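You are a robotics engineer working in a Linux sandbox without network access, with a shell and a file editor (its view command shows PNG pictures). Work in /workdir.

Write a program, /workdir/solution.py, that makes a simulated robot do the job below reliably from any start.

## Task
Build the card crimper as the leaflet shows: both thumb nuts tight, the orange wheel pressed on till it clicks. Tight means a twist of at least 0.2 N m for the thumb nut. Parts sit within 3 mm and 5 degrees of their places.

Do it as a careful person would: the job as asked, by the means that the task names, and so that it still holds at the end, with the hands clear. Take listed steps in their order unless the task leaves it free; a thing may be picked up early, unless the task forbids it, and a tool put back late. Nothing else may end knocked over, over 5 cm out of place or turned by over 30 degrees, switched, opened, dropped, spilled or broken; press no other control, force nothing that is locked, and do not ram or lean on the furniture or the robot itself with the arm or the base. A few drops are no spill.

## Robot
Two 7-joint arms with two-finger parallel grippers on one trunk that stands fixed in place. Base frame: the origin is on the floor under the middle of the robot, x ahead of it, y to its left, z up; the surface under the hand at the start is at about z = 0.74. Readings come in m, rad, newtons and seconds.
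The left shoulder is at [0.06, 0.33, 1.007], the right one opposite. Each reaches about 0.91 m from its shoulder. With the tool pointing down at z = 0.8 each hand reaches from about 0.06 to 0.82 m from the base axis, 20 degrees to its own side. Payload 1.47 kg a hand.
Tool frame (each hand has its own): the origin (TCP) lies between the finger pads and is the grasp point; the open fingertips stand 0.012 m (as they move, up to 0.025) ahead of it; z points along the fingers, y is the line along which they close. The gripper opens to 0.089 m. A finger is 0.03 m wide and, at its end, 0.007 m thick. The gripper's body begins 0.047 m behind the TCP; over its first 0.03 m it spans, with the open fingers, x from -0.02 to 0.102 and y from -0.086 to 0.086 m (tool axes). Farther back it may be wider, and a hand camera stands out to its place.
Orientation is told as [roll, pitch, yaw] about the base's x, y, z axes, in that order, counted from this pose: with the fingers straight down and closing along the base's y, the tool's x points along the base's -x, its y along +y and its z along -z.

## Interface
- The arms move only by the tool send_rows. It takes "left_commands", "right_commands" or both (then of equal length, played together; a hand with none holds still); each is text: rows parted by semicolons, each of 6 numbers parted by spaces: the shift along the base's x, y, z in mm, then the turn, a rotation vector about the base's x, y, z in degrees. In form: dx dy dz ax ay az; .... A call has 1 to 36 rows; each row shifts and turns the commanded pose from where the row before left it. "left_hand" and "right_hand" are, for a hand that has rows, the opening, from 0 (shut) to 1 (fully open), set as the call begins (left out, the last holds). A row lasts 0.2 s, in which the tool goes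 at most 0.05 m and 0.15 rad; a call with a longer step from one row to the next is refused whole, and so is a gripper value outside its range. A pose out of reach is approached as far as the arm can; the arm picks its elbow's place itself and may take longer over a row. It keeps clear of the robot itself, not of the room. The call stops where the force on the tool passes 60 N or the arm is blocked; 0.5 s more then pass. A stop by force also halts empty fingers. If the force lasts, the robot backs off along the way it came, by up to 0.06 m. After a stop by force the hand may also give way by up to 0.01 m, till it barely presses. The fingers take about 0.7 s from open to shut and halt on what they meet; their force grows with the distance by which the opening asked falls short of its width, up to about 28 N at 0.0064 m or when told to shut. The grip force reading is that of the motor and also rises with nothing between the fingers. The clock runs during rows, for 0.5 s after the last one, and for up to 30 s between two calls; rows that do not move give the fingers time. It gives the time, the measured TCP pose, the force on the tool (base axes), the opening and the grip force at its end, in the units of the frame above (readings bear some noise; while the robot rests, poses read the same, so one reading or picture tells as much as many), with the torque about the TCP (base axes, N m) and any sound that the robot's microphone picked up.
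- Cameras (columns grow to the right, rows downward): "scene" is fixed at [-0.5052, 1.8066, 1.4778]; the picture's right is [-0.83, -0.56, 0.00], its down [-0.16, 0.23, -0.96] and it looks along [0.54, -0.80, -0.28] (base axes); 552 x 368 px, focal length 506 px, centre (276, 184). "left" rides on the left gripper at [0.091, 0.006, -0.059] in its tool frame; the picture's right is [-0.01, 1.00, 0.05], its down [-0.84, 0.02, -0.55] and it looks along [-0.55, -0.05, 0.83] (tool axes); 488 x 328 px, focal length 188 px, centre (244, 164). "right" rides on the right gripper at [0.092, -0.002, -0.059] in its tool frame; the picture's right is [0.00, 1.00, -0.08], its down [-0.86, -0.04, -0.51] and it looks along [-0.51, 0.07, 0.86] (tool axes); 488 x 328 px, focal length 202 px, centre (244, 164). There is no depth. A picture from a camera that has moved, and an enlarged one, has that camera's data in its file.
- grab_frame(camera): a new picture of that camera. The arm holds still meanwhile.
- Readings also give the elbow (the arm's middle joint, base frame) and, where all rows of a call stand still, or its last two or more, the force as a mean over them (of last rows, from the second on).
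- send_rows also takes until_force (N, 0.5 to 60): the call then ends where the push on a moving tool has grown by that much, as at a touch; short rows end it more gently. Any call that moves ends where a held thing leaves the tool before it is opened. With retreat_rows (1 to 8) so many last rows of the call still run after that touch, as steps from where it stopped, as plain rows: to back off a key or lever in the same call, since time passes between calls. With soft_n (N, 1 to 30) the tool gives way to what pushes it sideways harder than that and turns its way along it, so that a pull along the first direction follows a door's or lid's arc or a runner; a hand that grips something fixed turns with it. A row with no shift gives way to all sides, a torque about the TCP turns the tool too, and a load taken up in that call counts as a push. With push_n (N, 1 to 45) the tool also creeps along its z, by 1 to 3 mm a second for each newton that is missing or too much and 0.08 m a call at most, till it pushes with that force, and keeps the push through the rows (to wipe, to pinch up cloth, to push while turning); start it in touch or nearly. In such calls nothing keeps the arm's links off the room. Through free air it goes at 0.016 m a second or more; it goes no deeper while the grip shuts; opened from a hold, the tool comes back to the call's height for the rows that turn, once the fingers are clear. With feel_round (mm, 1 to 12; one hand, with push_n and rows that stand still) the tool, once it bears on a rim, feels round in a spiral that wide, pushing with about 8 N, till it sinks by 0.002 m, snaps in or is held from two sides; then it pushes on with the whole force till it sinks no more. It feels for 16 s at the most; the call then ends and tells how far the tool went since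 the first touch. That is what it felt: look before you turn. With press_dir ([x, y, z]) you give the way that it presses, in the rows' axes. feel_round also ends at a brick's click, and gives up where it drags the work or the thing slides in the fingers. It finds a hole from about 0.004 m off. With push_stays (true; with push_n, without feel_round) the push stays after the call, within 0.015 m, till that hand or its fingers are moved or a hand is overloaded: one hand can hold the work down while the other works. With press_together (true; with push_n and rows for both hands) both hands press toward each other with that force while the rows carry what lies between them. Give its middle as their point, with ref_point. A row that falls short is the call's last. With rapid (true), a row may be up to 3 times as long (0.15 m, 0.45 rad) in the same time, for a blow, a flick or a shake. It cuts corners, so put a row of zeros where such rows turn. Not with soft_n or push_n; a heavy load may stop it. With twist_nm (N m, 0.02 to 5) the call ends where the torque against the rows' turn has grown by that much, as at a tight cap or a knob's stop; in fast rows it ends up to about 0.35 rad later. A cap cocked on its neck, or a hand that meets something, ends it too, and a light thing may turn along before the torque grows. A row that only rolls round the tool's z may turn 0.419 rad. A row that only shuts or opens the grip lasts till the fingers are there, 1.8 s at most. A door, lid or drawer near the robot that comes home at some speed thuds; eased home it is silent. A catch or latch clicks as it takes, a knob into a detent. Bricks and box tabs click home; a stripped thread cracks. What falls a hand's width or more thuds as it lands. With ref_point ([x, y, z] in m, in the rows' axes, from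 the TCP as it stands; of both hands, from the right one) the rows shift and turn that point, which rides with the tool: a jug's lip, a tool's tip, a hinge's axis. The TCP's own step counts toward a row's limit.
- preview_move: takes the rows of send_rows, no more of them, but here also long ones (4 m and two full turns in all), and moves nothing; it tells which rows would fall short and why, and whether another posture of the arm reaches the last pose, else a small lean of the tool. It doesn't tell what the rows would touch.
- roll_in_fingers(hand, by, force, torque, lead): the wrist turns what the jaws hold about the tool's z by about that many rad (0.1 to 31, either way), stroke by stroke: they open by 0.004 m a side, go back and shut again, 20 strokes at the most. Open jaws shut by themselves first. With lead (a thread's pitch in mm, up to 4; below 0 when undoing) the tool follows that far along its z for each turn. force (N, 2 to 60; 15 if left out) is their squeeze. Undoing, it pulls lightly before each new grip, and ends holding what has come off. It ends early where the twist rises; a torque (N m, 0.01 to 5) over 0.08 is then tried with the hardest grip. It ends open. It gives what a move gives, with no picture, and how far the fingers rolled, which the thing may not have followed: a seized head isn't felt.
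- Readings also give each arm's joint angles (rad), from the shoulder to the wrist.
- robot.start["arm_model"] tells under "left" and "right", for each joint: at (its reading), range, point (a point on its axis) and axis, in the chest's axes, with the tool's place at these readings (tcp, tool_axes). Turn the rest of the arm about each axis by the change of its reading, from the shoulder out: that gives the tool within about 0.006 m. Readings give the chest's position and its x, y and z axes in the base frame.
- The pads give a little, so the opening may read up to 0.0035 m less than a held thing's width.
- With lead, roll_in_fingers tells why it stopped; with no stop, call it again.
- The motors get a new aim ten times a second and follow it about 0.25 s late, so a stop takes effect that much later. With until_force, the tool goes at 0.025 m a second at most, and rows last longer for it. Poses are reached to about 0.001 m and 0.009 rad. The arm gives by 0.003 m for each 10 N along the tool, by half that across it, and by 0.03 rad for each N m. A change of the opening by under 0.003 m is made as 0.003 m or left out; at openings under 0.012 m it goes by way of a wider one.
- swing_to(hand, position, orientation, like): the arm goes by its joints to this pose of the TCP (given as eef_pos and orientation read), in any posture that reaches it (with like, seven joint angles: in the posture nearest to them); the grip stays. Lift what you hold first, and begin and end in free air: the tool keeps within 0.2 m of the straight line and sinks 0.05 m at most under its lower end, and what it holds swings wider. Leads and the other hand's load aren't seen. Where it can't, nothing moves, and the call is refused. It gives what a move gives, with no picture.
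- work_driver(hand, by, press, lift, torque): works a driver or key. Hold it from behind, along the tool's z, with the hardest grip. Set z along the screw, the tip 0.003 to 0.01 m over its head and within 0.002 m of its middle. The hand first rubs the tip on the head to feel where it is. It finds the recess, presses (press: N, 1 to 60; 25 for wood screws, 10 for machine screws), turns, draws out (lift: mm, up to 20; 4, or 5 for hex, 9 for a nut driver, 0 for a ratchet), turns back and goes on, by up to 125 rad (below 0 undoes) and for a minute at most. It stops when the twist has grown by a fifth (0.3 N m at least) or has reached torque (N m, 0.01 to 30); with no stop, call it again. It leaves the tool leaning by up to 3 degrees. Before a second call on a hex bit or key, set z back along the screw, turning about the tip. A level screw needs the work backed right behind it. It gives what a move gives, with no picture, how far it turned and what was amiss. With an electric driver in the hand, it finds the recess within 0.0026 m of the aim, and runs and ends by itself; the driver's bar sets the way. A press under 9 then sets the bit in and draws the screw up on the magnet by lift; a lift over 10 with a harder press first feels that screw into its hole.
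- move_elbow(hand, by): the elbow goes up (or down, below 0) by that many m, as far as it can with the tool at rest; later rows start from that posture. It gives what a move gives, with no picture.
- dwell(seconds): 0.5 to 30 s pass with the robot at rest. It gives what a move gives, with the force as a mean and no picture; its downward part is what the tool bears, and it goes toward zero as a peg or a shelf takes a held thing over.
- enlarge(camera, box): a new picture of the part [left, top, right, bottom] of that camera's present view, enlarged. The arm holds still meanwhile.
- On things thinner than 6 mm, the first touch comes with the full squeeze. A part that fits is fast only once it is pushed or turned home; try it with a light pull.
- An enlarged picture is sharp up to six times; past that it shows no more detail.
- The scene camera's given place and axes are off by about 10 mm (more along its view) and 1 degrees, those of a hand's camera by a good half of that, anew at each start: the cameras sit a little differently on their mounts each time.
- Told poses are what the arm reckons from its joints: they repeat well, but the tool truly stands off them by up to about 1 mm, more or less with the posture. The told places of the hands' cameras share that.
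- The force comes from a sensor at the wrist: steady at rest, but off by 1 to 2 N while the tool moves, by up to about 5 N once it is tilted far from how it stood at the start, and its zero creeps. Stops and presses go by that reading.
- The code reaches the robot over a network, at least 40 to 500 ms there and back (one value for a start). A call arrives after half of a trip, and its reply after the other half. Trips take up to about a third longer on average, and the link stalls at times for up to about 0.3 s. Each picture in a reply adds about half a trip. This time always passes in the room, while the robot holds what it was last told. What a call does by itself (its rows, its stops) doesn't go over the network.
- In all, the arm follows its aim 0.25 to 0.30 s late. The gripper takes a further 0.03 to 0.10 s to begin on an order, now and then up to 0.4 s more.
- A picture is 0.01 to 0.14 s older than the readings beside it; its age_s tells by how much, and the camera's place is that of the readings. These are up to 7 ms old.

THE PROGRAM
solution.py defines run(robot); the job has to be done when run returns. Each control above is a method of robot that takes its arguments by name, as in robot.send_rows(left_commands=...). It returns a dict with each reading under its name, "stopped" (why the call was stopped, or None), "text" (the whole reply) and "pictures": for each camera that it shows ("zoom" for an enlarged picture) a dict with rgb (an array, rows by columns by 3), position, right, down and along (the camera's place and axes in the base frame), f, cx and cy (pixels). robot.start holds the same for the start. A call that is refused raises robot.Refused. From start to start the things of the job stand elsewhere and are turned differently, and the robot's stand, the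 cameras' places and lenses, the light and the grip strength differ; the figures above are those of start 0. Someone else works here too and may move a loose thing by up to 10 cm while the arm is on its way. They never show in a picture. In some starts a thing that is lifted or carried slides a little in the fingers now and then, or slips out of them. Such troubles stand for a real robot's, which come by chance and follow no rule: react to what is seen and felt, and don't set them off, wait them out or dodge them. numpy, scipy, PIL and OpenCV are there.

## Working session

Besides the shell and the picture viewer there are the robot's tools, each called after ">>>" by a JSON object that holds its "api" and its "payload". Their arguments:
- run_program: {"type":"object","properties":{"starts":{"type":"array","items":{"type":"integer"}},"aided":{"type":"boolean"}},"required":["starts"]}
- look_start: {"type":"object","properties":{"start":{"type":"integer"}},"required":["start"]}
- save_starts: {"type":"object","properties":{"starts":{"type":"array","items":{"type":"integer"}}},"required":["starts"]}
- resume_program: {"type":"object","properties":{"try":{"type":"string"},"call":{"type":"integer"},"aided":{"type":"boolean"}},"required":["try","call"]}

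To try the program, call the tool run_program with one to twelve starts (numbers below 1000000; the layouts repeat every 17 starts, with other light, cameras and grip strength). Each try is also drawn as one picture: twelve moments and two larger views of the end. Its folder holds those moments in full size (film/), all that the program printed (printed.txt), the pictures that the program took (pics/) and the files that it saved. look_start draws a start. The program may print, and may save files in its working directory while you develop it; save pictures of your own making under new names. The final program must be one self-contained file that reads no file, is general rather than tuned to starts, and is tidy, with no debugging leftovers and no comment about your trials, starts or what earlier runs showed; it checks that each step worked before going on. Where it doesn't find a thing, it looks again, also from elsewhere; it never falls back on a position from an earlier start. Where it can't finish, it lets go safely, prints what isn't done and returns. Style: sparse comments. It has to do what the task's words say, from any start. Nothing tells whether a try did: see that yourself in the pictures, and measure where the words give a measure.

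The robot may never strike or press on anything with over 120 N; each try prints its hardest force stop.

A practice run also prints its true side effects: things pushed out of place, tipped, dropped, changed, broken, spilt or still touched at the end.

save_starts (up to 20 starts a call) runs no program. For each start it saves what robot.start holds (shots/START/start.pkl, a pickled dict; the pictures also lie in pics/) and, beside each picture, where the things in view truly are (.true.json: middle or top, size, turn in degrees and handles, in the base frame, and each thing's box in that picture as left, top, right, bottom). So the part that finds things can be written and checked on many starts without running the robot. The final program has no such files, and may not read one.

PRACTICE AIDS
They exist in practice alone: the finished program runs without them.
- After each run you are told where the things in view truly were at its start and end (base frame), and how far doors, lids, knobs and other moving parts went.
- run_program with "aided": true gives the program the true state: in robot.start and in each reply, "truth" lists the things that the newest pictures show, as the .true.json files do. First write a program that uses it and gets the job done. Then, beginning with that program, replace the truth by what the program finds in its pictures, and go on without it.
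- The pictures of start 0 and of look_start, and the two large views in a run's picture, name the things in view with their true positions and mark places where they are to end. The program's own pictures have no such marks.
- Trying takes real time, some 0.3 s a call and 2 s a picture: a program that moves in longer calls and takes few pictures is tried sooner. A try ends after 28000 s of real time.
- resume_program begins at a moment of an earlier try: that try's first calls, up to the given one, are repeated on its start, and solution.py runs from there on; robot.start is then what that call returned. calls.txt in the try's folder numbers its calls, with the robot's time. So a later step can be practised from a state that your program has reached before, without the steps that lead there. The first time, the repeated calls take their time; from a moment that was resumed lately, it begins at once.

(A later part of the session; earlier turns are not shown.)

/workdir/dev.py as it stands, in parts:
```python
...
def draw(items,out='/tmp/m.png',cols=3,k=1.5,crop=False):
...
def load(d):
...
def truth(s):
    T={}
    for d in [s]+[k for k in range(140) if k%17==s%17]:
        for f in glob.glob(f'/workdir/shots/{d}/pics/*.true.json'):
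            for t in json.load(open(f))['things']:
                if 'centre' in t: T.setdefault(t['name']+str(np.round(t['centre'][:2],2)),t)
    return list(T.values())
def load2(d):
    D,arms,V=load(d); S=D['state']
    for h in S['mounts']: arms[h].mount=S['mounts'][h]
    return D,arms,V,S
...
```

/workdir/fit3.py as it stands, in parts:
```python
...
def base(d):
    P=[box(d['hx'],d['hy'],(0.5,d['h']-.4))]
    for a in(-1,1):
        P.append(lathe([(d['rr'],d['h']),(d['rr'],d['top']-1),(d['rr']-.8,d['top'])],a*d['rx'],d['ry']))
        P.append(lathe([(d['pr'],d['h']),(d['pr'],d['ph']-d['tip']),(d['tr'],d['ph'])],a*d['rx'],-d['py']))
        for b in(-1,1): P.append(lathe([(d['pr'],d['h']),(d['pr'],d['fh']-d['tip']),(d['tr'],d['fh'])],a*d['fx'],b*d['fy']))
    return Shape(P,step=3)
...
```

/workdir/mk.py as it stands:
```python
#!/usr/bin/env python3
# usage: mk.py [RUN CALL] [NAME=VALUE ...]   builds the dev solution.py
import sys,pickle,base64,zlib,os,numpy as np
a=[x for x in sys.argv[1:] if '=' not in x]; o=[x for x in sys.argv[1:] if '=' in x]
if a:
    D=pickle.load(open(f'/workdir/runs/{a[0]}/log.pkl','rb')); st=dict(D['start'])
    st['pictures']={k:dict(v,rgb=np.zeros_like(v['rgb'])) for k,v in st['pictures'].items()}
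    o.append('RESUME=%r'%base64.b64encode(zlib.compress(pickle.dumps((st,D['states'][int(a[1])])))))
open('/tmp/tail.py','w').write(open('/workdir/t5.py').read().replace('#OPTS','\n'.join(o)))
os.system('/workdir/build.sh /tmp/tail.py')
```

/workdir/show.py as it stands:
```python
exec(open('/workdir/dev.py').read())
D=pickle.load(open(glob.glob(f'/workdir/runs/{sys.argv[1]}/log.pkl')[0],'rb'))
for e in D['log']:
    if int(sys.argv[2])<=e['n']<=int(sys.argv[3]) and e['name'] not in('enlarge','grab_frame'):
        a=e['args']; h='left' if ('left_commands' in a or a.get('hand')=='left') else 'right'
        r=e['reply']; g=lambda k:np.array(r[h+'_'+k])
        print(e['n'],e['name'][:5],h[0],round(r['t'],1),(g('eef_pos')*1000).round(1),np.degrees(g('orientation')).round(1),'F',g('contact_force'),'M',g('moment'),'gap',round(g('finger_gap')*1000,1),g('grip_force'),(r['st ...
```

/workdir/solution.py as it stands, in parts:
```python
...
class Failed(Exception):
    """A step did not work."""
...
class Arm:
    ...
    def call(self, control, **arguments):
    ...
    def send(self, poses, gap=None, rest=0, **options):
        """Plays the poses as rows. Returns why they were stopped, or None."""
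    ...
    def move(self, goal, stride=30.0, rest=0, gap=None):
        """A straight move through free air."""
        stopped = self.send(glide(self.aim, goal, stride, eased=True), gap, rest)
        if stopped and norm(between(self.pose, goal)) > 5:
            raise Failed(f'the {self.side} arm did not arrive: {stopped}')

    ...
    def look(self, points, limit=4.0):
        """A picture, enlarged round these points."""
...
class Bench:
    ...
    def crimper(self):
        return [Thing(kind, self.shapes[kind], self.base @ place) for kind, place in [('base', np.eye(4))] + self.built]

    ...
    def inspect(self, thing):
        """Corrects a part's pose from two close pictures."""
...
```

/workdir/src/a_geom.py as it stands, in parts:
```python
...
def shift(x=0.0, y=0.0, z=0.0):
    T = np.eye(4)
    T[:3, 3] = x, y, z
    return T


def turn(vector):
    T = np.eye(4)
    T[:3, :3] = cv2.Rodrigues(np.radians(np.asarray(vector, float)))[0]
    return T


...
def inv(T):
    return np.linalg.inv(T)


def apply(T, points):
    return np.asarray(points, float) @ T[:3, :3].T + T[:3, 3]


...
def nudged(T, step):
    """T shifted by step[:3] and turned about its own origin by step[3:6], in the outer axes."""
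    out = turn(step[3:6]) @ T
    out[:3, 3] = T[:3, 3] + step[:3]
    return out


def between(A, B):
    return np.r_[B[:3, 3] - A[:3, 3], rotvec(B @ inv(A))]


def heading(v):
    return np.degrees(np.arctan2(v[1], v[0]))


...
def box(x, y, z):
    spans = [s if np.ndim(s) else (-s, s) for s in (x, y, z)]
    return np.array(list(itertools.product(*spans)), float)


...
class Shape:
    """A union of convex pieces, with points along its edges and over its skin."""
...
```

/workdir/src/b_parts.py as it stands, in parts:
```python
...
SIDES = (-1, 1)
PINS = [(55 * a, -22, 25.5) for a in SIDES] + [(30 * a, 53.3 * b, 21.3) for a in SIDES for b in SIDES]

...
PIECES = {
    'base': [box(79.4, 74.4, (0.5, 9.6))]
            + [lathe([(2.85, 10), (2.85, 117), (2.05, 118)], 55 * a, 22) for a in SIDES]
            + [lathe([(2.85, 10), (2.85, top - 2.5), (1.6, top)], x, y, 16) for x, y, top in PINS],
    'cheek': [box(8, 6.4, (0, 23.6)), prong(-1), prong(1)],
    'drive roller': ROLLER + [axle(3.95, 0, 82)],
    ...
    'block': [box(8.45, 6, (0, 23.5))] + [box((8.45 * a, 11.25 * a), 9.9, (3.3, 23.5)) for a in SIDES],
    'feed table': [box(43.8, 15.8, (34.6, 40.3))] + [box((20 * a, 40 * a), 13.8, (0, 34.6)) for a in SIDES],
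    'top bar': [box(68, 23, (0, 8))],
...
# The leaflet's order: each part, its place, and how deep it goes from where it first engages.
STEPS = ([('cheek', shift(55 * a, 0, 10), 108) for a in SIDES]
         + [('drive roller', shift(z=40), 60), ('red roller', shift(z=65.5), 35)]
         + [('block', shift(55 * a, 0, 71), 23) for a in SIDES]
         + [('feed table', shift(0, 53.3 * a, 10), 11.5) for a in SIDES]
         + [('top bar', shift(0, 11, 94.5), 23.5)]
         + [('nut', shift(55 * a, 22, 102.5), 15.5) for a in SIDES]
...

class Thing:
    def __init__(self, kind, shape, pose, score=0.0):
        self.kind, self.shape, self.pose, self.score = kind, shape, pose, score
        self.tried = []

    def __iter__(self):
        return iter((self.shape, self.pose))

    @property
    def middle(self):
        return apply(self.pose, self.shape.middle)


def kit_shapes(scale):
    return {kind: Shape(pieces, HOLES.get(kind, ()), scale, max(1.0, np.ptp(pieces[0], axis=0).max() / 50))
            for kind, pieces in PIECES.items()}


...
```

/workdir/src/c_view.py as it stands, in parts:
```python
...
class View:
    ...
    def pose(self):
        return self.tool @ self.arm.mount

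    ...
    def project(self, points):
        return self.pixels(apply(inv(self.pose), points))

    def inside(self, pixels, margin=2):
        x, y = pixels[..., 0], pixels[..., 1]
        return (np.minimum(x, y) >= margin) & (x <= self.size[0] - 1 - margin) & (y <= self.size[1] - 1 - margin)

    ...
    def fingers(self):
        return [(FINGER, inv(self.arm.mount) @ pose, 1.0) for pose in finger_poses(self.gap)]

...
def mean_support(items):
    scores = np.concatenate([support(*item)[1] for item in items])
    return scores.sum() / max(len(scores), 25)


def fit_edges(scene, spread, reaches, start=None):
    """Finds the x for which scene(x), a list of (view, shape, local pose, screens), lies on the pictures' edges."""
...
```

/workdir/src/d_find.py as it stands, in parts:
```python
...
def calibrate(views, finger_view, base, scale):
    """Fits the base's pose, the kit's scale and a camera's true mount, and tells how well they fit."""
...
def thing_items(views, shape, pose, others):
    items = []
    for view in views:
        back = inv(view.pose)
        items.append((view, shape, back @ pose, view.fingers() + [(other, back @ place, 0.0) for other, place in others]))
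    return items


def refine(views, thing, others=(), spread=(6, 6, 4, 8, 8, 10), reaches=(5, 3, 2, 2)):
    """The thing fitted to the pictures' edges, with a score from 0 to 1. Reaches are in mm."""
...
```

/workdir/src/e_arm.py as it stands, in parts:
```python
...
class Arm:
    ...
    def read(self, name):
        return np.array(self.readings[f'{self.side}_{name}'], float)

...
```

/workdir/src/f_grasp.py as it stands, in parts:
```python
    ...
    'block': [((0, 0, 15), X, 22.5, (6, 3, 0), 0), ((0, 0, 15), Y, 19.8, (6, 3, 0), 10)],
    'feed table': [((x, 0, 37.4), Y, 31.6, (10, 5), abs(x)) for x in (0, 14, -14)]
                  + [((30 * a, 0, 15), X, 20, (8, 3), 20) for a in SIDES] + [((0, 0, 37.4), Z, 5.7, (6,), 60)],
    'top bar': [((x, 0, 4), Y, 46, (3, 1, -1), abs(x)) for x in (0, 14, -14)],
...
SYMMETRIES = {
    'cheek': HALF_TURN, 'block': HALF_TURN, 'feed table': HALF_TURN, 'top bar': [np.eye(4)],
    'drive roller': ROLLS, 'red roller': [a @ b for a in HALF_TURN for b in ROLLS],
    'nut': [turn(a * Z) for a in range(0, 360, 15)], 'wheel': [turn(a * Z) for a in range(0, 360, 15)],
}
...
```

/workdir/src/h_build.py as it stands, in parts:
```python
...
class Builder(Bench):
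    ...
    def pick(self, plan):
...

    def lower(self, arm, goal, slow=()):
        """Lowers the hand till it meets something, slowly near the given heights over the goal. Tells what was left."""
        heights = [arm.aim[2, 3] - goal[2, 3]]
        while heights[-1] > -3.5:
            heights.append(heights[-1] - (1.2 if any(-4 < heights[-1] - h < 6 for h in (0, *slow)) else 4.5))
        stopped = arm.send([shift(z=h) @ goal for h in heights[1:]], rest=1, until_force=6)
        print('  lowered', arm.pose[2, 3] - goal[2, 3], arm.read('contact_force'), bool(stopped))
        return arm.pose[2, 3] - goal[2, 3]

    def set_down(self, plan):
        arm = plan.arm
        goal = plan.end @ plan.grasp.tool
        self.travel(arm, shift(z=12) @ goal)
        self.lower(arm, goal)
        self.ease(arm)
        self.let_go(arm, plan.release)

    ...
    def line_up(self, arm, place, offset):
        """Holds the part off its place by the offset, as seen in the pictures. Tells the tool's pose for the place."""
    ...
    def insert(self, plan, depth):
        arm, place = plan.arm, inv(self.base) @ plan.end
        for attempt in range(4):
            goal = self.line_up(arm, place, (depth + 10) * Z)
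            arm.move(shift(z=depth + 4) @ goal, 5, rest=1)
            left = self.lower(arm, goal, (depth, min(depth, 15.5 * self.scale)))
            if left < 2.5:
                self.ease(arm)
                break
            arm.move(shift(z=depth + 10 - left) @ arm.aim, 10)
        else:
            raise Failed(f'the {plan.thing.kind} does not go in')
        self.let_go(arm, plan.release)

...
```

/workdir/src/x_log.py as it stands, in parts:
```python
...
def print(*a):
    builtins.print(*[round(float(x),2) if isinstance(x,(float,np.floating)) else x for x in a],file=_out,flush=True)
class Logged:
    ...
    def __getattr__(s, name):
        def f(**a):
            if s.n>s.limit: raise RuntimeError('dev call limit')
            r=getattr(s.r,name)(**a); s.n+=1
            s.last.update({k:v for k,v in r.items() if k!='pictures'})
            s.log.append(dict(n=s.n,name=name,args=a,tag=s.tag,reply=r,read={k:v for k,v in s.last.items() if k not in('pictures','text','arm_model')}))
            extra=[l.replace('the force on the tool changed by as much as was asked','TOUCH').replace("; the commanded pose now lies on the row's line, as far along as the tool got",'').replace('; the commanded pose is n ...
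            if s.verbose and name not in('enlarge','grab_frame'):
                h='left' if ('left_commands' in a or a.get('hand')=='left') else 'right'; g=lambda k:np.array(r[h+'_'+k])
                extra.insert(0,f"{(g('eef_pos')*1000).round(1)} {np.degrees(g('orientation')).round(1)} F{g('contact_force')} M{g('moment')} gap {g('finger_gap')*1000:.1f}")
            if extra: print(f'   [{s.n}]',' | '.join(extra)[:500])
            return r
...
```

```bash
cd /workdir && sed -i "s/extra=\[l.replace(/extra=[l.replace('the force on the tool changed by as much as was asked','TOUCH').replace(\"; the commanded pose now lies on the row's line, as far along as the tool got\",'').replace(/" src/x_log.py; cut -c1-170 runs/020_start13/log.txt | grep -v "spot .* 0$" | grep -v "as much as was asked" | sed -n '/STEP/,$p' | head -120; python3 show.py 020_start2 118 127
```

```text
STEP cheek 0 call 99
   spot cheek 0 0.74 [724 234 802] T0 h7.7;
  plan cheek left ((0, 0, 68), 64, 0, 0, 12) cost 0.0 lean 0.0 0.0 gaps 20.0 20.0
  pick 0.62 [-0.01  0.41  0.    0.    0.   -0.01]
  held 0.79 [0.22 0.13 6.83 0.03 1.03 0.55]
  base 0.77 [-0.01 -0.02  0.    0.    0.    0.07]
  held 0.78 [ 0.06 -0.07 -0.03 -0.04 -0.07 -0.12]
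  base 0.77 [ 0.   -0.08  0.    0.    0.   -0.13]
  lowered 96.68 [-0.3  0.1 -0.6] True
  held 0.78 [ 0.01  0.04 -0.04  0.07 -0.07  0.14]
  base 0.78 [ 0.22  0.02  0.    0.    0.   -0.03]
  lowered 3.82 [-0.4  0.   0.5] True
  held 0.77 [-0.36 -0.09  4.26 -0.14  0.49 -0.26]
  base 0.8 [ 0.13 -0.1   0.    0.    0.    0.06]
  held 0.79 [ 0.03  0.01  0.01 -0.   -0.08 -0.06]
  base 0.78 [-0.02 -0.1   0.    0.    0.   -0.09]
  lowered -0.63 [-0.1 -0.3  0.4] True
  seated 0.73 0.52 [-0.58 -0.04 -0.62] [ 0.01 -0.31  0.01] by hand [-0.66  0.09 -0.63]
  cpu 1.86
STEP cheek 0 call 144
   spot cheek 0 0.70 [734 330 802] T0 h7.6;
  plan cheek left ((0, 0, 68), 64, 0, 0, 12) cost 0.0 lean 0.0 0.0 gaps 20.0 20.0
  pick 0.55 [ 0.03  0.16  0.    0.   -0.   -0.3 ]
  held 0.54 [-0.81  0.12  5.08 -0.02  1.82  0.18]
  base 0.73 [ 0.08 -0.21  0.    0.    0.   -0.04]
  held 0.73 [ 1.14 -0.    2.21  0.   -1.95  0.39]
  base 0.77 [-0.25 -0.07  0.    0.    0.    0.02]
  lowered 97.53 [-0.6  0.1  0. ] True
  held 0.75 [-0.16  0.05  0.05  0.07  0.15 -0.04]
  base 0.75 [ 0.08  0.19  0.    0.    0.   -0.03]
  lowered -0.52 [-0.4 -0.1  0. ] True
  seated 0.79 0.7 [-0.38  0.15 -0.42] [-0.07 -0.13  0.35] by hand [-0.39  0.22 -0.52]
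  cpu 1.9
STEP drive roller 0 call 179
   spot drive roller 0 0.73 [ 775 -255  778] T0 h13.9;
  plan drive roller right ((0, 0, 0), 27, 0, 0, 10) cost 0.0 lean 8.0 0.0 gaps 20.0 20.0
  pick 0.62 [-0.24 -0.52  0.    0.    0.    0.03]
  held 0.75 [0.53 0.   1.92 0.   0.21 0.06]
  base 0.71 [-0.23  0.48  0.    0.    0.    0.16]
  lowered -2.8 [-1.6  0.3  2.9] False
  seated 0.71 0.75 [ 0.54  0.32 -2.66] [-0.41 -0.16 -0.15] by hand [ 0.51  0.33 -2.8 ]
  cpu 1.35
STEP red roller 0 call 205
   spot red roller 0 0.82 [ 705 -260  778] T0 h14.0;
  plan red roller right ((0, 0, 0), 27, 0, 0, 10) cost 0.0 lean 0.0 0.0 gaps 20.0 20.0
  pick 0.75 [-0.14 -0.7   0.    0.   -0.    0.02]
  held 0.65 [0.19 0.06 4.97 0.03 0.44 0.13]
  base 0.79 [ 0.11  0.26  0.    0.    0.   -0.17]
  held 0.67 [-0.08 -0.01  0.08  0.02 -0.04 -0.02]
  base 0.8 [-0.28  0.09  0.    0.    0.    0.03]
  lowered -2.23 [-0.4  0.   2.5] False
  seated 0.79 0.75 [-0.25  0.2  -1.75] [-0.1   0.28  0.06] by hand [-0.34  0.39 -2.23]
  cpu 1.2
STEP block 0 call 233
   spot block 0 0.72 [ 554 -368  759] T0 h-3.3;
  plan block right ((0, 0, 15), 22.5, 0, 0, 3) cost 12.0 lean 0.0 0.0 gaps 20.0 20.0
  pick 0.68 [-0.28  0.41  0.    0.    0.   -0.01]
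  held 0.92 [-0.67 -0.01  1.37 -0.13 -0.03  0.16]
  base 0.72 [ 0.4  -0.03  0.    0.    0.   -0.3 ]
  lowered -3.06 [-1.8 -0.7  3. ] False
  seated 0.72 0.71 [ 0.21  0.09 -2.48] [ 0.38 -0.02  0.03] by hand [ 0.37 -0.41 -3.06]
  cpu 2.0
STEP block 0 call 258
   spot block 0 0.81 [ 757 -149  769] T0 h7.4;
  plan block right ((0, 0, 15), 22.5, 8, 0, 6) cost 16.0 lean 8.0 8.0 gaps 20.0 20.0
  pick 0.77 [0.53 0.19 0.   0.   0.   0.11]
  held 0.93 [-3.25 -0.33  3.27 -0.21  0.83 -0.15]
  base 0.7 [ 0.16 -0.87  0.    0.    0.    0.01]
  held 0.93 [ 0.03 -0.02 -0.   -0.07  0.01  0.03]
  base 0.66 [ 0.11 -0.16  0.    0.    0.    0.05]
  lowered -4.31 [-1.5  0.5 -0.5] False
  seated 0.62 0.76 [-0.22  0.2  -1.91] [ 0.35  0.37 -1.83] by hand [-0.6  -1.68 -4.31]
  cpu 2.3
STEP feed table 0 call 286
   spot feed table 0 0.58 [643 350 777] T0 h6.7;
   spot feed table 1 0.58 [643 350 777] T0 h6.7;
   spot feed table 2 0.59 [643 350 777] T0 h6.6;
  plan feed table left ((0, 0, 37.4), 31.6, 0, 0, 10) cost 0.0 lean 0.0 0.0 gaps 20.0 12.0
  pick 0.59 [-0.05 -0.11  0.    0.    0.   -0.13]
  held 0.62 [-0.12  0.06  0.51 -0.26 -0.22  0.29]
  base 0.55 [-0.8  -0.06  0.    0.    0.   -0.24]
  lowered -0.98 [-0.2  0.2  0.6] True
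  seated 0.57 0.56 [-0.86  0.15 -1.96] [0.22 0.8  0.03] by hand [ 0.18  0.53 -0.98]
  cpu 6.96
STEP feed table 0 call 312
   spot feed table 0 0.64 [744 168 778] T3 h6.5;
  plan feed table left ((0, 0, 37.4), 31.6, 0, 0, 10) cost 3.41 lean 3.41 0.0 gaps 20.0 12.0
  pick 0.59 [ 0.24  0.67  0.   -0.    0.    0.02]
  held 0.57 [-0.35 -0.14  0.79  0.52  0.02  0.11]
  base 0.65 [0.68 0.29 0.   0.   0.   0.26]
  lowered 12.23 [-0.2 -0.1  0.6] True
  held 0.62 [ 0.42 -0.1  -0.35  0.7   0.24 -0.04]
  base 0.63 [-0.02 -0.21  0.    0.    0.    0.02]
  lowered 1.28 [-0.6 -0.7  0.6] True
  seated 0.61 0.59 [ 0.09 -1.    0.47] [-1.11 -0.57  0.41] by hand [-0.21 -0.04  1.28]
  cpu 1.97
STEP top bar 0 call 343
   spot top bar 0 0.75 [578 264 773] T0 h19.5; 0.34 [583 265 763] T8 h4.0;
  plan top bar left ((0, 0, 4), 46, 0, 0, 3) cost 0.0 lean 0.0 0.0 gaps 20.0 20.0
  pick 0.75 [ 0.03  0.01  0.    0.   -0.   -0.03]
  held 0.81 [ 0.21 -0.01 -0.15  0.26  0.12  0.03]
  base 0.6 [ 0.29  0.27  0.    0.    0.   -0.28]
  lowered 7.29 [-0.1  0.2  0. ] True
  held 0.81 [-0.01  0.   -0.02  0.14  0.1  -0.  ]
  base 0.61 [ 0.15 -0.01  0.    0.    0.   -0.21]
  lowered 7.31 [-0.7 -0.2  0.6] True
  held 0.82 [ 0.01 -0.03  0.02  0.07 -0.12  0.01]
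  base 0.6 [0.02 0.1  0.   0.   0.   0.06]
  lowered 22.39 [-0.2 -0.1 -1.8] True
  held 0.81 [ 0.03  0.03 -0.04  0.02 -0.02 -0.01]
  base 0.6 [ 0.2   0.11  0.    0.    0.   -0.02]
  lowered -0.67 [-0.6 -0.4  0.1] True
  seated 0.59 0.81 [ 0.44  0.09 -0.96] [ 0.06 -0.14 -0.09] by hand [ 0.31  0.1  -0.67]
  cpu 1.73
END call 386
119 send_ l 277.1 [354.6  -7.9 951.7] [  0.2   0.1 126.7] F [ 0.  -0.1 -0.8] M [0.02 0.   0.01] gap 68.4 28.2 
120 send_ l 279.7 [354.2  -8.5 944.7] [  0.3   0.1 126.7] F [-0.1 -0.3 -0.9] M [0.   0.06 0.  ] gap 68.4 28.0 stopped in row 9 (left hand): the force on the tool changed by as much
121 send_ l 281.5 [354.6  -8.6 957.9] [  0.2   0.1 126.7] F [ 0.  -0.1 -1. ] M [ 0.01  0.   -0.02] gap 68.4 28.0 
122 send_ l 283.2 [354.2  -9.1 958. ] [ -0.3  -0.7 127. ] F [ 0.1 -0.1 -0.8] M [0.02 0.01 0.  ] gap 68.4 28.4 
125 send_ l 286.2 [354.2  -9.3 952.4] [ -0.3  -0.7 127. ] F [ 0.  0. -1.] M [-0.01 -0.01  0.01] gap 68.4 27.7 
126 send_ l 289.5 [354.1  -9.6 930.7] [ -0.4  -0.6 127. ] F [ 0.1 -0.2  0.2] M [ 0.   -0.01 -0.01] gap 68.4 27.5 stopped in row 12 (left hand): the force on the tool changed by as muc
127 send_ l 291.5 [354.2  -8.4 957.9] [ -0.3  -0.7 127. ] F [ 0.1 -0.2 -0.9] M [ 0.02  0.01 -0.01] gap 68.4 28.1 
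```

View /workdir/runs/020_start13/film.png

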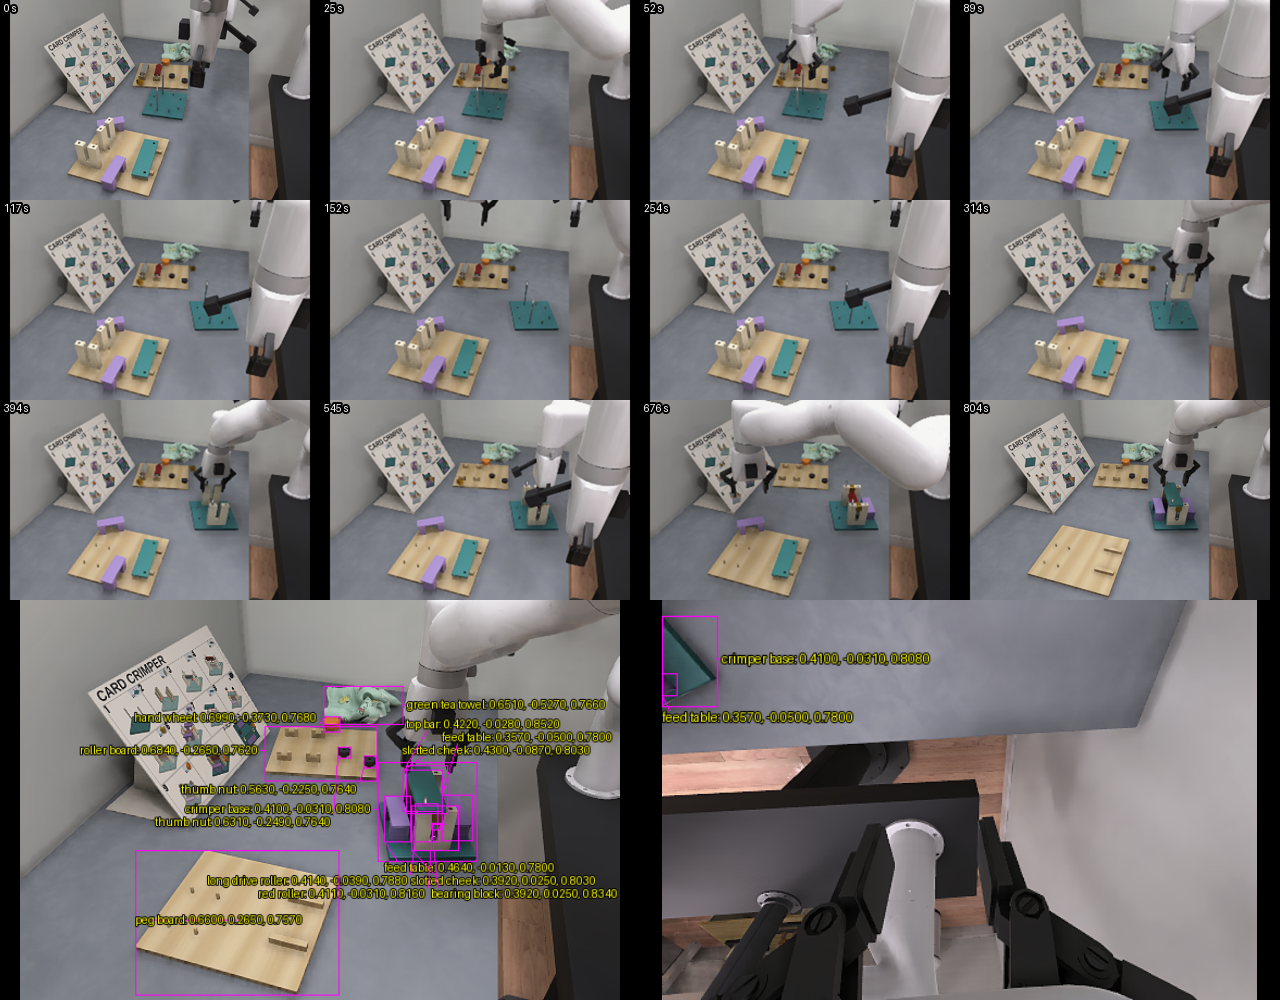

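```bash
cd /workdir && export OMP_NUM_THREADS=1 OPENBLAS_NUM_THREADS=1 && cat > cal4.py <<'E'
exec(open('/workdir/dev.py').read())
import copy
SC=json.load(open('scales.json'))
shape=Shape(PIECES['base'],step=2.0)
def morph(p):
    s=copy.copy(shape); e=shape.edge.copy(); o=shape.owner
    m=o==0; e[m,0]*=1+p[0]/79.4; e[m,1]*=1+p[1]/74.4; e[m,2]+=p[2]*(9.6-e[m,2])/9.1
    for k,(lo,hi,top) in enumerate(((1,2,118),(3,4,25.5),(5,8,21.3))):
        m=(o>=lo)&(o<=hi); e[m,2]+=p[3+3*k]*(e[m,2]-10)/(top-10); e[m,0]+=p[4+3*k]*np.sign(e[m,0]); e[m,1]+=p[5+3*k]*np.sign(e[m,1])
    s.edge=e; s.edges_seen=shape.edges_seen; return s
for d in sys.argv[1:]:
    D,arms,V,S=load2(d); n=int(d.split('start')[1])
    for h,sg in(('left',1),('right',-1)):
        arm=arms[h]; views=[v for v in V if v.tag=='rich' and v.arm.side==h]
        b0=[t for t in truth(n) if t['name']=='crimper base'][0]
        B=S['base']; M0=arm.mount.copy(); s=SC[n%17]
        def scene(x):
            arm.mount=nudged(M0,x[:6]); sh=morph(x[12:])
            return [(v,sh,inv(v.pose)@nudged(B,x[6:12])@np.diag([s,s,s,1]),v.fingers()) for v in views]
        fits=[fit_edges(scene,[5,5,5,1,1,1,3,3,3,1,1,2]+[3]*12,(7,5,3,2,2),np.r_[np.zeros(15),z,np.zeros(8)]) for z in (0,-2.5)]
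        x=max(fits,key=lambda x:mean_support(scene(x)))
        print(d[9:],h[0],f'{mean_support(scene(x)):.2f}',x[12:].round(1),'top',round((S['table']+x[8]-b0['foot_top_z'][0]*1000)/s+9.6,1),flush=True)
v=views[2]; it=[i for i in scene(x) if i[0] is v]; draw(it,k=2.5)
E
(python3 cal4.py 018_start0 018_start5 > /tmp/a.txt &  python3 cal4.py 018_start10 018_start16 > /tmp/b.txt; wait); cat /tmp/a.txt /tmp/b.txt
```

```text
0 l 0.89 [-0.5 -0.6  7.6 -2.   0.  -0.1  0.4  0.1  0.1  0.6  0.  -0.3] top 11.6
0 r 0.89 [-0.4 -0.4 -3.7 -1.9 -0.  -0.2  0.5  0.   0.2  0.8 -0.  -0.4] top 12.1
5 l 0.87 [-0.4 -0.7  7.9 -1.9 -0.1 -0.1  0.5  0.   0.1  0.7  0.  -0.3] top 10.6
5 r 0.87 [-0.6 -0.5  8.  -2.4 -0.1 -0.2 -0.1 -0.1  0.1  0.3 -0.1 -0.4] top 11.5
10 l 0.85 [ 0.2 -0.2  8.3 -1.8  0.3  0.4 -0.2  0.2 -0.1 -0.   0.1 -0.1] top 12.0
10 r 0.85 [-0.1  0.2  8.  -1.8  0.2 -0.2  0.3  0.3  0.4  0.2  0.1 -0. ] top 11.3
16 l 0.78 [-0.5 -0.9  8.7 -1.8 -0.2 -0.   0.3  0.  -0.   0.5 -0.  -0.4] top 11.5
16 r 0.89 [-0.4 -0.4  7.8 -1.8  0.  -0.1  0.4  0.   0.1  0.7  0.  -0.2] top 12.7
```

```bash
cd /workdir && export OMP_NUM_THREADS=1 OPENBLAS_NUM_THREADS=1 && python3 - <<'E'
exec(open('/workdir/dev.py').read())
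D,arms,V,S=load2('020_start13'); sh=kit_shapes(S['scale'])
st=D['states'][286]; items=[]
vs=[v for v in V if 286<v.n<312 and v.tag in('inspect','pick')]
t=min([Thing(k,sh[k],p) for k,p,s in st['loose'] if k=='feed table'],key=lambda t:t.middle[0])
t=refine(vs,t,[],(5,5,5,0,0,5)); print(t.score)
draw(thing_items(vs,t.shape,t.pose,[]),k=1.4)
E
```

```text
0.5087474266746461
```

View /tmp/m.png

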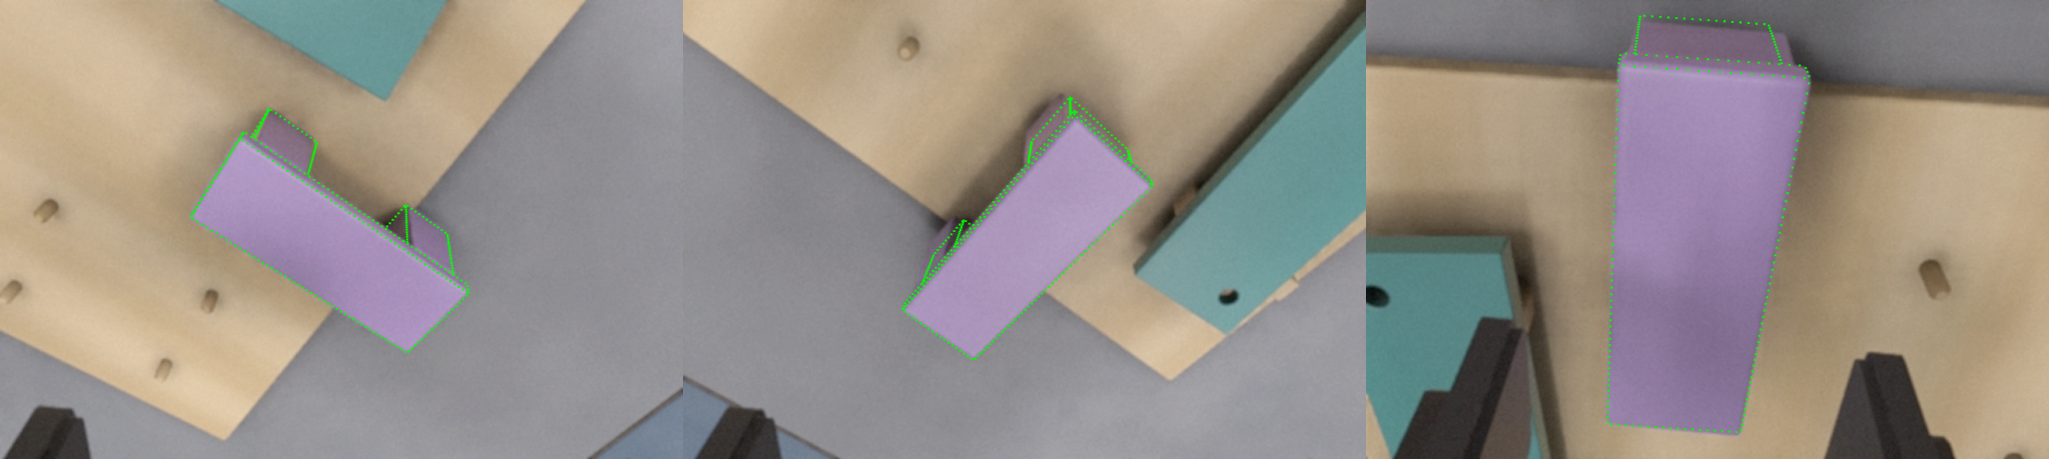

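```bash
cd /workdir && export OMP_NUM_THREADS=1 OPENBLAS_NUM_THREADS=1 && cat > fit5.py <<'E'
exec(open('/workdir/dev.py').read())
import copy
D,arms,V,S=load2('020_start13'); sh=kit_shapes(S['scale']); s=S['scale']; shape=Shape(PIECES['feed table'],step=1.5)
def morph(p):
    m=copy.copy(shape); e=shape.edge.copy(); o=shape.owner; E=shape.edge
    t=o==0; l=~t
    e[t,0]*=1+p[0]/43.8; e[t,1]*=1+p[1]/15.8; e[t,2]+=p[2]*(40.3-E[t,2])/5.7+p[8]*E[t,1]/15.8
    e[l,1]+=p[3]*E[l,1]/13.8+p[4]; a=abs(E[l,0]); e[l,0]+=np.sign(E[l,0])*(p[5]*(40-a)+p[6]*(a-20))/20; e[l,2]+=p[7]*(34.6-E[l,2])/34.6
    m.edge=e; m.edges_seen=shape.edges_seen; return m
items=[]
for n0,n1,k in((286,312,0),(312,343,1)):
    vs=[v for v in V if n0<v.n<n1 and v.tag in('inspect','pick')]
    t=sorted([Thing(k,sh[k],p) for k,p,_ in D['states'][286]['loose'] if k=='feed table'],key=lambda t:t.middle[0])[k]
    t.pose=shift(*t.pose[:3,3])@turn(heading(t.pose[:3,0])*Z)
    vs+=[v for v in V if v.tag=='survey' and v.arm.side=='left' and v.inside(v.project(t.middle),20)]
    def scene(x):
        m=morph(x[4:13]); return [(v,m,inv(v.pose)@nudged(t.pose,np.r_[x[:3]+(*x[13+2*i:15+2*i],0),0,0,x[3]])@np.diag([s,s,s,1]),v.fingers()) for i,v in enumerate(vs)]
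    fits=[fit_edges(scene,[5,5,5,5]+[3]*9+[.5]*2*len(vs),(10,7,5,3,2,2),np.r_[np.zeros(7),w,o,np.zeros(4+2*len(vs))]) for w in(0,1.5) for o in (-1.5,0,1.5)]
    x=max(fits,key=lambda x:mean_support(scene(x))); print(mean_support(scene(x)),x[:13],heading(t.pose[:3,0]))
    items+=scene(x)[:3]
draw(items,k=1.3)
E
python3 fit5.py
```

```text
0.8547519275791798 [ 1.52 -0.47 -0.43 -0.    0.08 -0.04  5.61  2.12 -0.28  1.19 -0.95  0.36 -0.38] 89.12066028005233
0.8596734606117092 [-0.15 -1.85  0.33 -0.1   0.19  0.02  5.69  2.15 -0.36  1.29 -0.98  0.54 -0.39] 32.95324340451308
```

View /tmp/m.png

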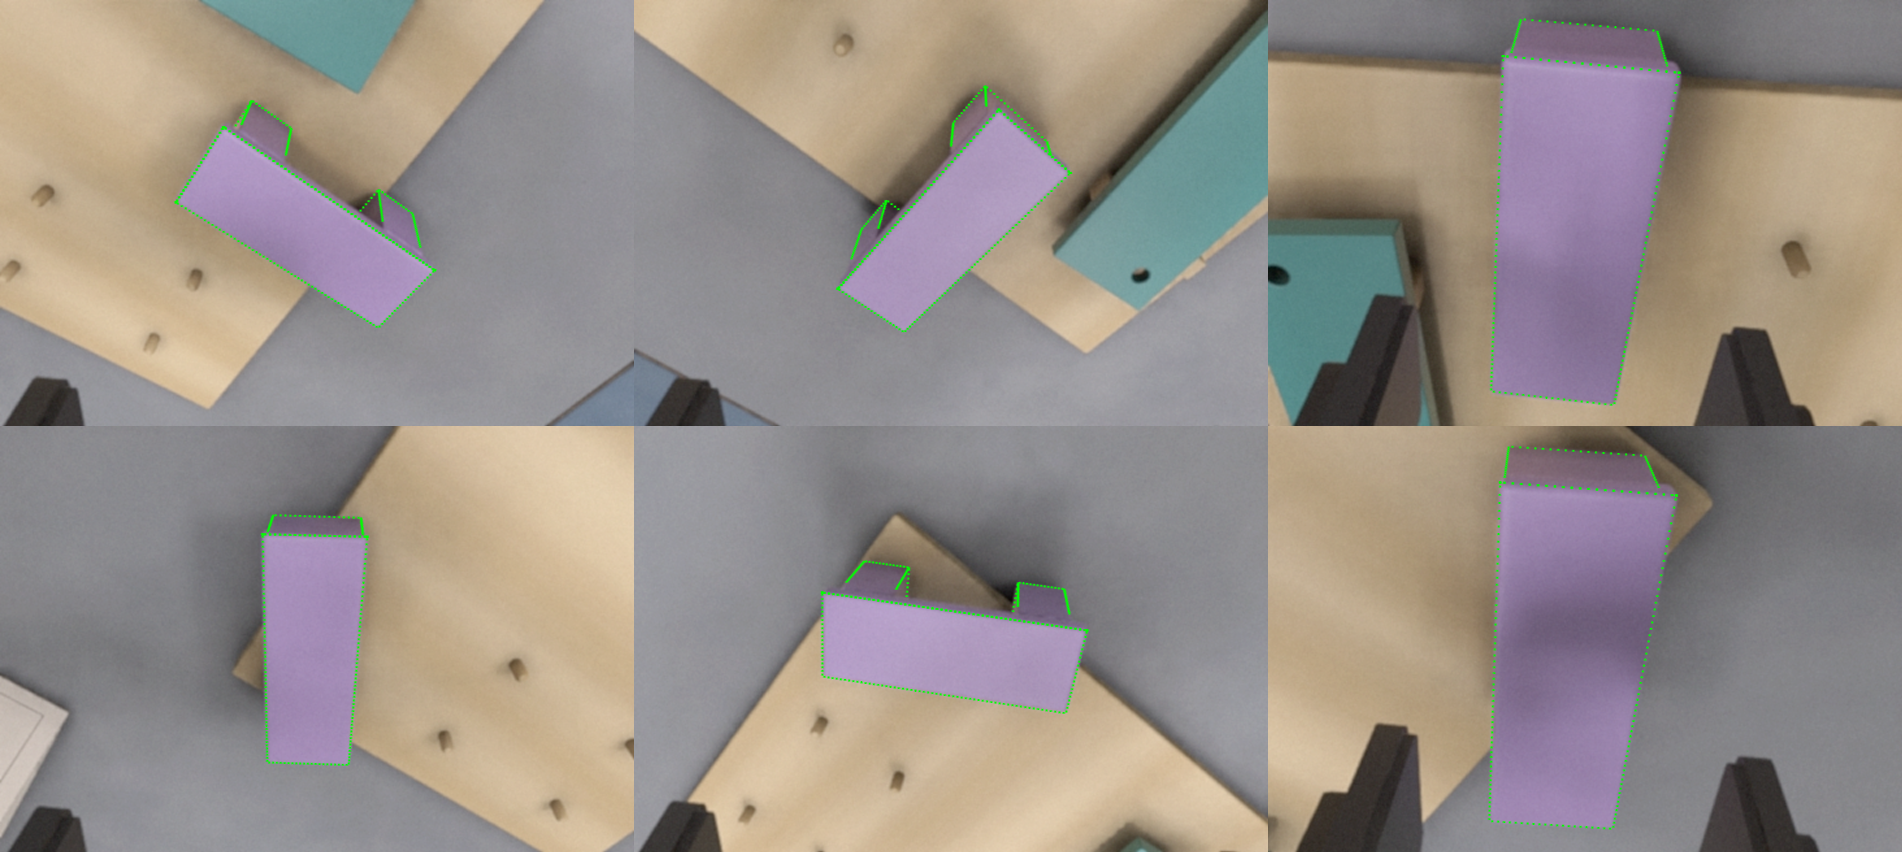

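```bash
cd /workdir && export OMP_NUM_THREADS=1 OPENBLAS_NUM_THREADS=1 && python3 - <<'E'
s=open('src/b_parts.py').read()
s=s.replace("(55 * a, -22, 25.5) for a in SIDES] + [(30 * a, 53.3 * b, 21.3)","(55 * a, -22, 28) for a in SIDES] + [(30 * a, 53 * b, 24)")
s=s.replace("box(79.4, 74.4, (0.5, 9.6))","box(79.1, 74.1, (0.5, 11.7))").replace("(2.85, 10)","(2.85, 12)")
s=s.replace("[box(43.8, 15.8, (34.6, 40.3))] + [box((20 * a, 40 * a), 13.8, (0, 34.6)) for a in SIDES]","[box(43.9, 15.9, (32.5, 40.3))] + [box((21 * a, 39 * a), 15.9, (0, 32.5)) for a in SIDES]")
a=s.index("STEPS = ("); b=s.index("\n\nclass Thing")
s=s[:a]+'''STEPS = ([('cheek', shift(55 * a, 0, 12), 106) for a in SIDES]
         + [('drive roller', shift(z=40), 62), ('red roller', shift(z=66.3), 36)]
         + [('block', shift(55 * a, 0, 72), 24) for a in SIDES]
         + [('feed table', shift(0, 53 * a, 12), 12) for a in SIDES]
         + [('top bar', shift(0, 11, 96), 22)]
         + [('nut', shift(55 * a, 22, 104), 14) for a in SIDES]
         + [('wheel', shift(67, 0, 40) @ turn(90 * Y), 15)])
'''+s[b:]
open('src/b_parts.py','w').write(s)
s=open('src/f_grasp.py').read()
s=s.replace("((x, 0, 37.4), Y, 31.6, (10, 5), abs(x))","((x, 0, 36.4), Y, 31.8, (10, 5), abs(x))").replace("X, 20, (8, 3), 20) for a in SIDES] + [((0, 0, 37.4), Z, 5.7,","X, 18, (8, 3), 20) for a in SIDES] + [((0, 0, 36.4), Z, 7.8,")
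open('src/f_grasp.py','w').write(s)
E
python3 - <<'E'
exec(open('/workdir/dev.py').read())
D,arms,V,S=load2('020_start13')
for h in('left','right'):
    a=arms[h]; b,s,m,q=calibrate([v for v in V if v.tag=='rich' and v.arm is a],[v for v in V if v.tag=='finger' and v.arm is a][0],D['states'][99]['base'],S['scale']); print(b[:3,3],s,q,between(a.mount,m)); a.mount=m
print(json.load(open('scales.json'))[13])
sh=kit_shapes(s); items=[]
vs=[v for v in V if 286<v.n<312 and v.tag in('inspect','pick')]
t=min([Thing(k,sh[k],p) for k,p,_ in D['states'][286]['loose'] if k=='feed table'],key=lambda t:t.middle[0]); t.pose=shift(*t.pose[:3,3])@turn(heading(t.pose[:3,0])*Z)
for z in (28.5,30.5,31.5,32.5,33.5,34.5,35.5):
    t.shape=Shape([box(43.9, 15.9, (z, 40.3))] + [box((21 * a, 39 * a), 15.9, (0, z)) for a in SIDES],scale=s); print(z,round(refine(vs,t).score,3),end='; ')
N=sorted(D['states'])
for n0,n1 in list(zip(N,N[1:]))[1:6]+[(N[-2],N[-1])]:
    st=D['states'][n0]; kind=STEPS[len(st['built'])][0]; vs=[v for v in V if n0<v.n<n1 and v.tag in('inspect','pick')]
    t=max([refine(vs,Thing(k,sh[k],p)) for k,p,_ in st['loose'] if k==kind and vs[2].inside(vs[2].project(apply(p,sh[k].middle)),80)],key=lambda t:t.score); t=refine(vs[2:],t,(),(2,2,1,1,1,2),(1,1))
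    items+=thing_items(vs[2:],t.shape,t.pose,[])
draw(items,k=1.3)
E
```

```text
[408.5  -31.46 746.86] 1.0662367570648321 (np.float64(0.6312227800381515), np.float64(0.7871905664804164)) [ 0.02  0.02  0.03 -0.01 -0.02  0.02]
[407.96 -31.05 747.2 ] 1.0648718529589278 (np.float64(0.7273943443821), np.float64(0.8462993445555125)) [ 0.05 -0.01  0.03 -0.   -0.02 -0.  ]
1.0670515985461824
28.5 0.651; 30.5 0.669; 31.5 0.682; 32.5 0.694; 33.5 0.717; 34.5 0.743; 35.5 0.752; 
```

View /tmp/m.png

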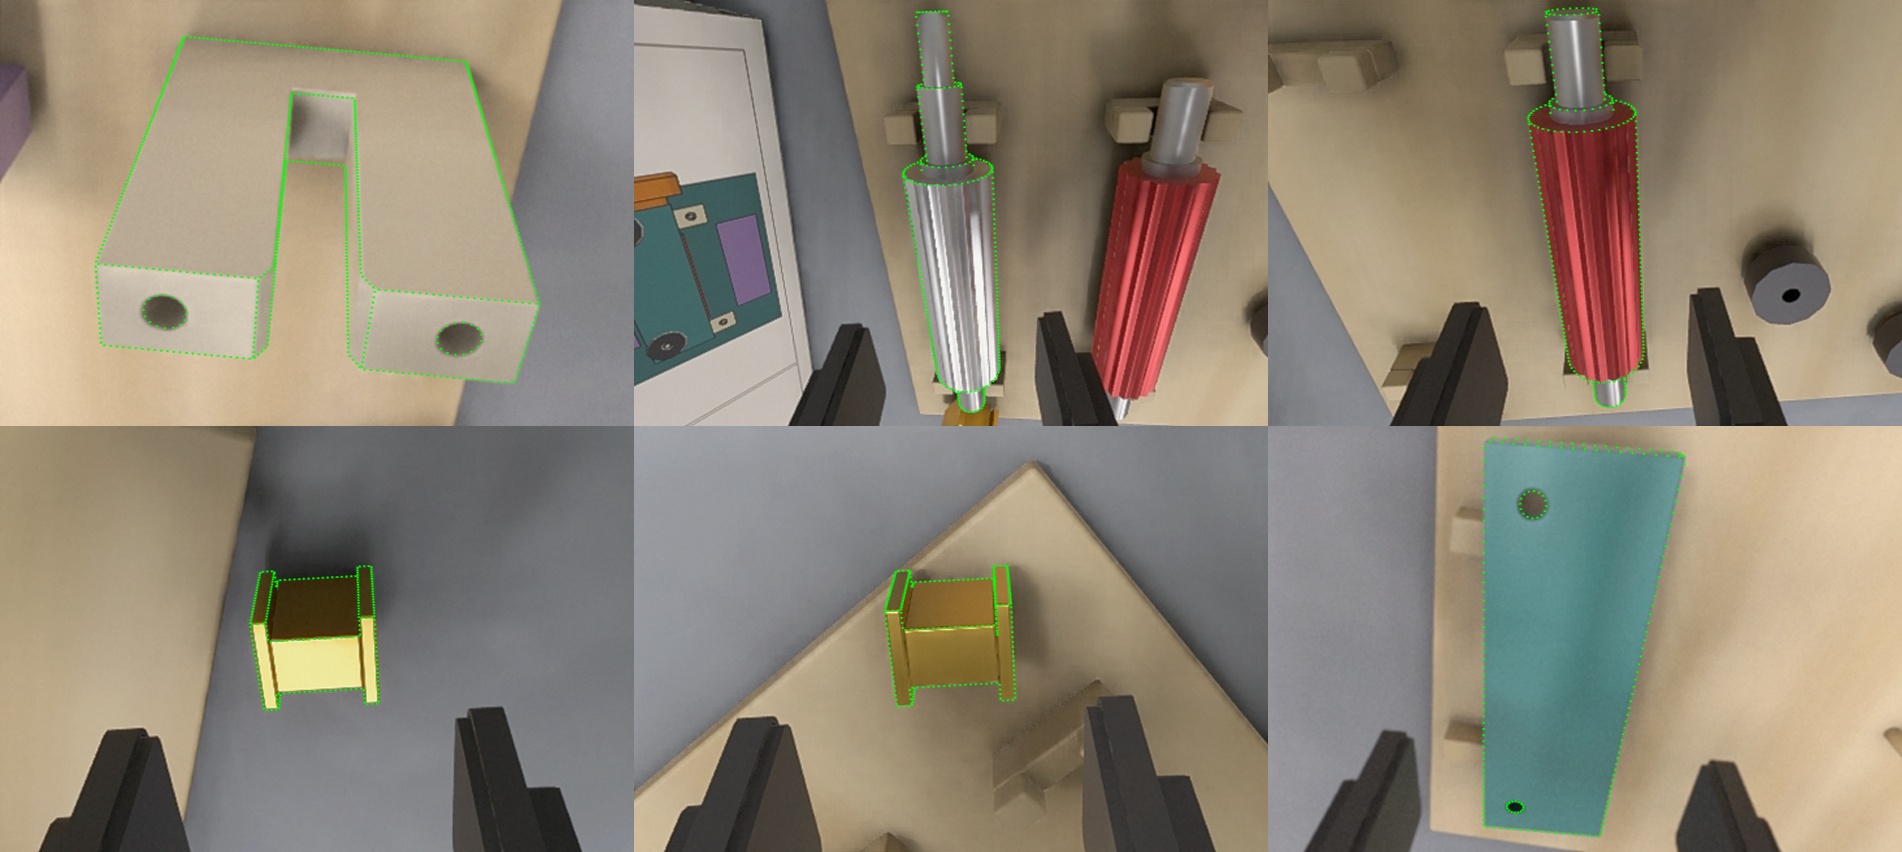

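```bash
cd /workdir && export OMP_NUM_THREADS=1 && python3 - <<'E'
s=open('src/b_parts.py').read()
s=s.replace("(32.5, 40.3)","(34.6, 40.3)").replace("(0, 32.5)","(0, 34.6)")
open('src/b_parts.py','w').write(s)
s=open('src/f_grasp.py').read()
s=s.replace("36.4), Y","37.4), Y").replace("((0, 0, 36.4), Z, 7.8,","((0, 0, 37.4), Z, 5.7,")
open('src/f_grasp.py','w').write(s)
s=open('src/h_build.py').read()
a=s.index("    def lower("); b=s.index("    def set_down")
s=s[:a]+'''    def lower(self, arm, goal, slow=()):
        """Lowers the hand till it gets no further, slowly near the given heights over the goal. Tells what was left."""
        left = arm.pose[2, 3] - goal[2, 3]
        for _ in range(8):
            heights = [left]
            while heights[-1] > -4:
                heights.append(heights[-1] - np.clip(min(abs(heights[-1] - h) for h in (0, *slow)) / 4, 1.2, 4))
            stopped = arm.send([shift(z=h) @ goal for h in heights[1:]], rest=1, until_force=11)
            before, left = left, arm.pose[2, 3] - goal[2, 3]
            print('  lowered', left, arm.read('contact_force'), bool(stopped))
            if not stopped or left < 1.5 or before - left < 1.5:
                break
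        return left

'''+s[b:]
s=s.replace("min(depth, 15.5 * self.scale)","min(depth, 16 * self.scale)")
open('src/h_build.py','w').write(s)
exec(open('/workdir/dev.py').read())
D=pickle.load(open('runs/020_start13/log.pkl','rb'))
for S in D['states'].values():
    S['table']-=2.2; S['base'][2,3]-=2.2; S['built']=[(k,shift(*p[:3,3]*(S['scale']-1))@p) for k,p,_ in STEPS[:len(S['built'])]]
pickle.dump(D,open('runs/020_start13/log.pkl','wb'))
E
cat > /tmp/exp.py <<'E'
def next_step(self):
    kind, place, depth = STEPS[len(self.built)]; place=shift(*place[:3, 3] * (self.scale - 1)) @ place; depth*=self.scale
    thing=[t for t in self.loose if t.kind=='nut'][0]
    self.inspect(thing)
    plan = self.plan(thing, [self.base @ place @ twin for twin in SYMMETRIES[kind]], 1); arm=plan.arm
    self.pick(plan); place=inv(self.base) @ plan.end
    goal = self.line_up(arm, place, (depth + 10) * Z)
    arm.move(shift(z=depth + 4) @ goal, 5, rest=1)
    self.robot.verbose=True
    left=self.lower(arm, goal, (depth,depth-5))
    arm.load=None
    for by in (6.3,12.6,25):
        arm.call('roll_in_fingers',hand=arm.side,by=by,force=15,torque=0.3,lead=1.0); arm.aim=arm.pose
        v=arm.look(apply(self.base@place,box(25,25,(-5,35))))
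        f=max([refine([v],Thing('nut',thing.shape,self.base@place@shift(z=z)),self.crimper(),(.7,.7,3,1,1,15),(2,1)) for z in range(0,18,3)],key=lambda t:t.score)
        print('nut',f.score,between(self.base@place,f.pose),'tool',between(goal,arm.pose),arm.joints,self.robot.last['t'])
    raise Failed('stop')
Builder.next_step=next_step
E
./mk.py 020_start13 386 && cat /tmp/exp.py >> solution.py
```

```text
attr? decompress 1437
attr? b64decode 1437
```

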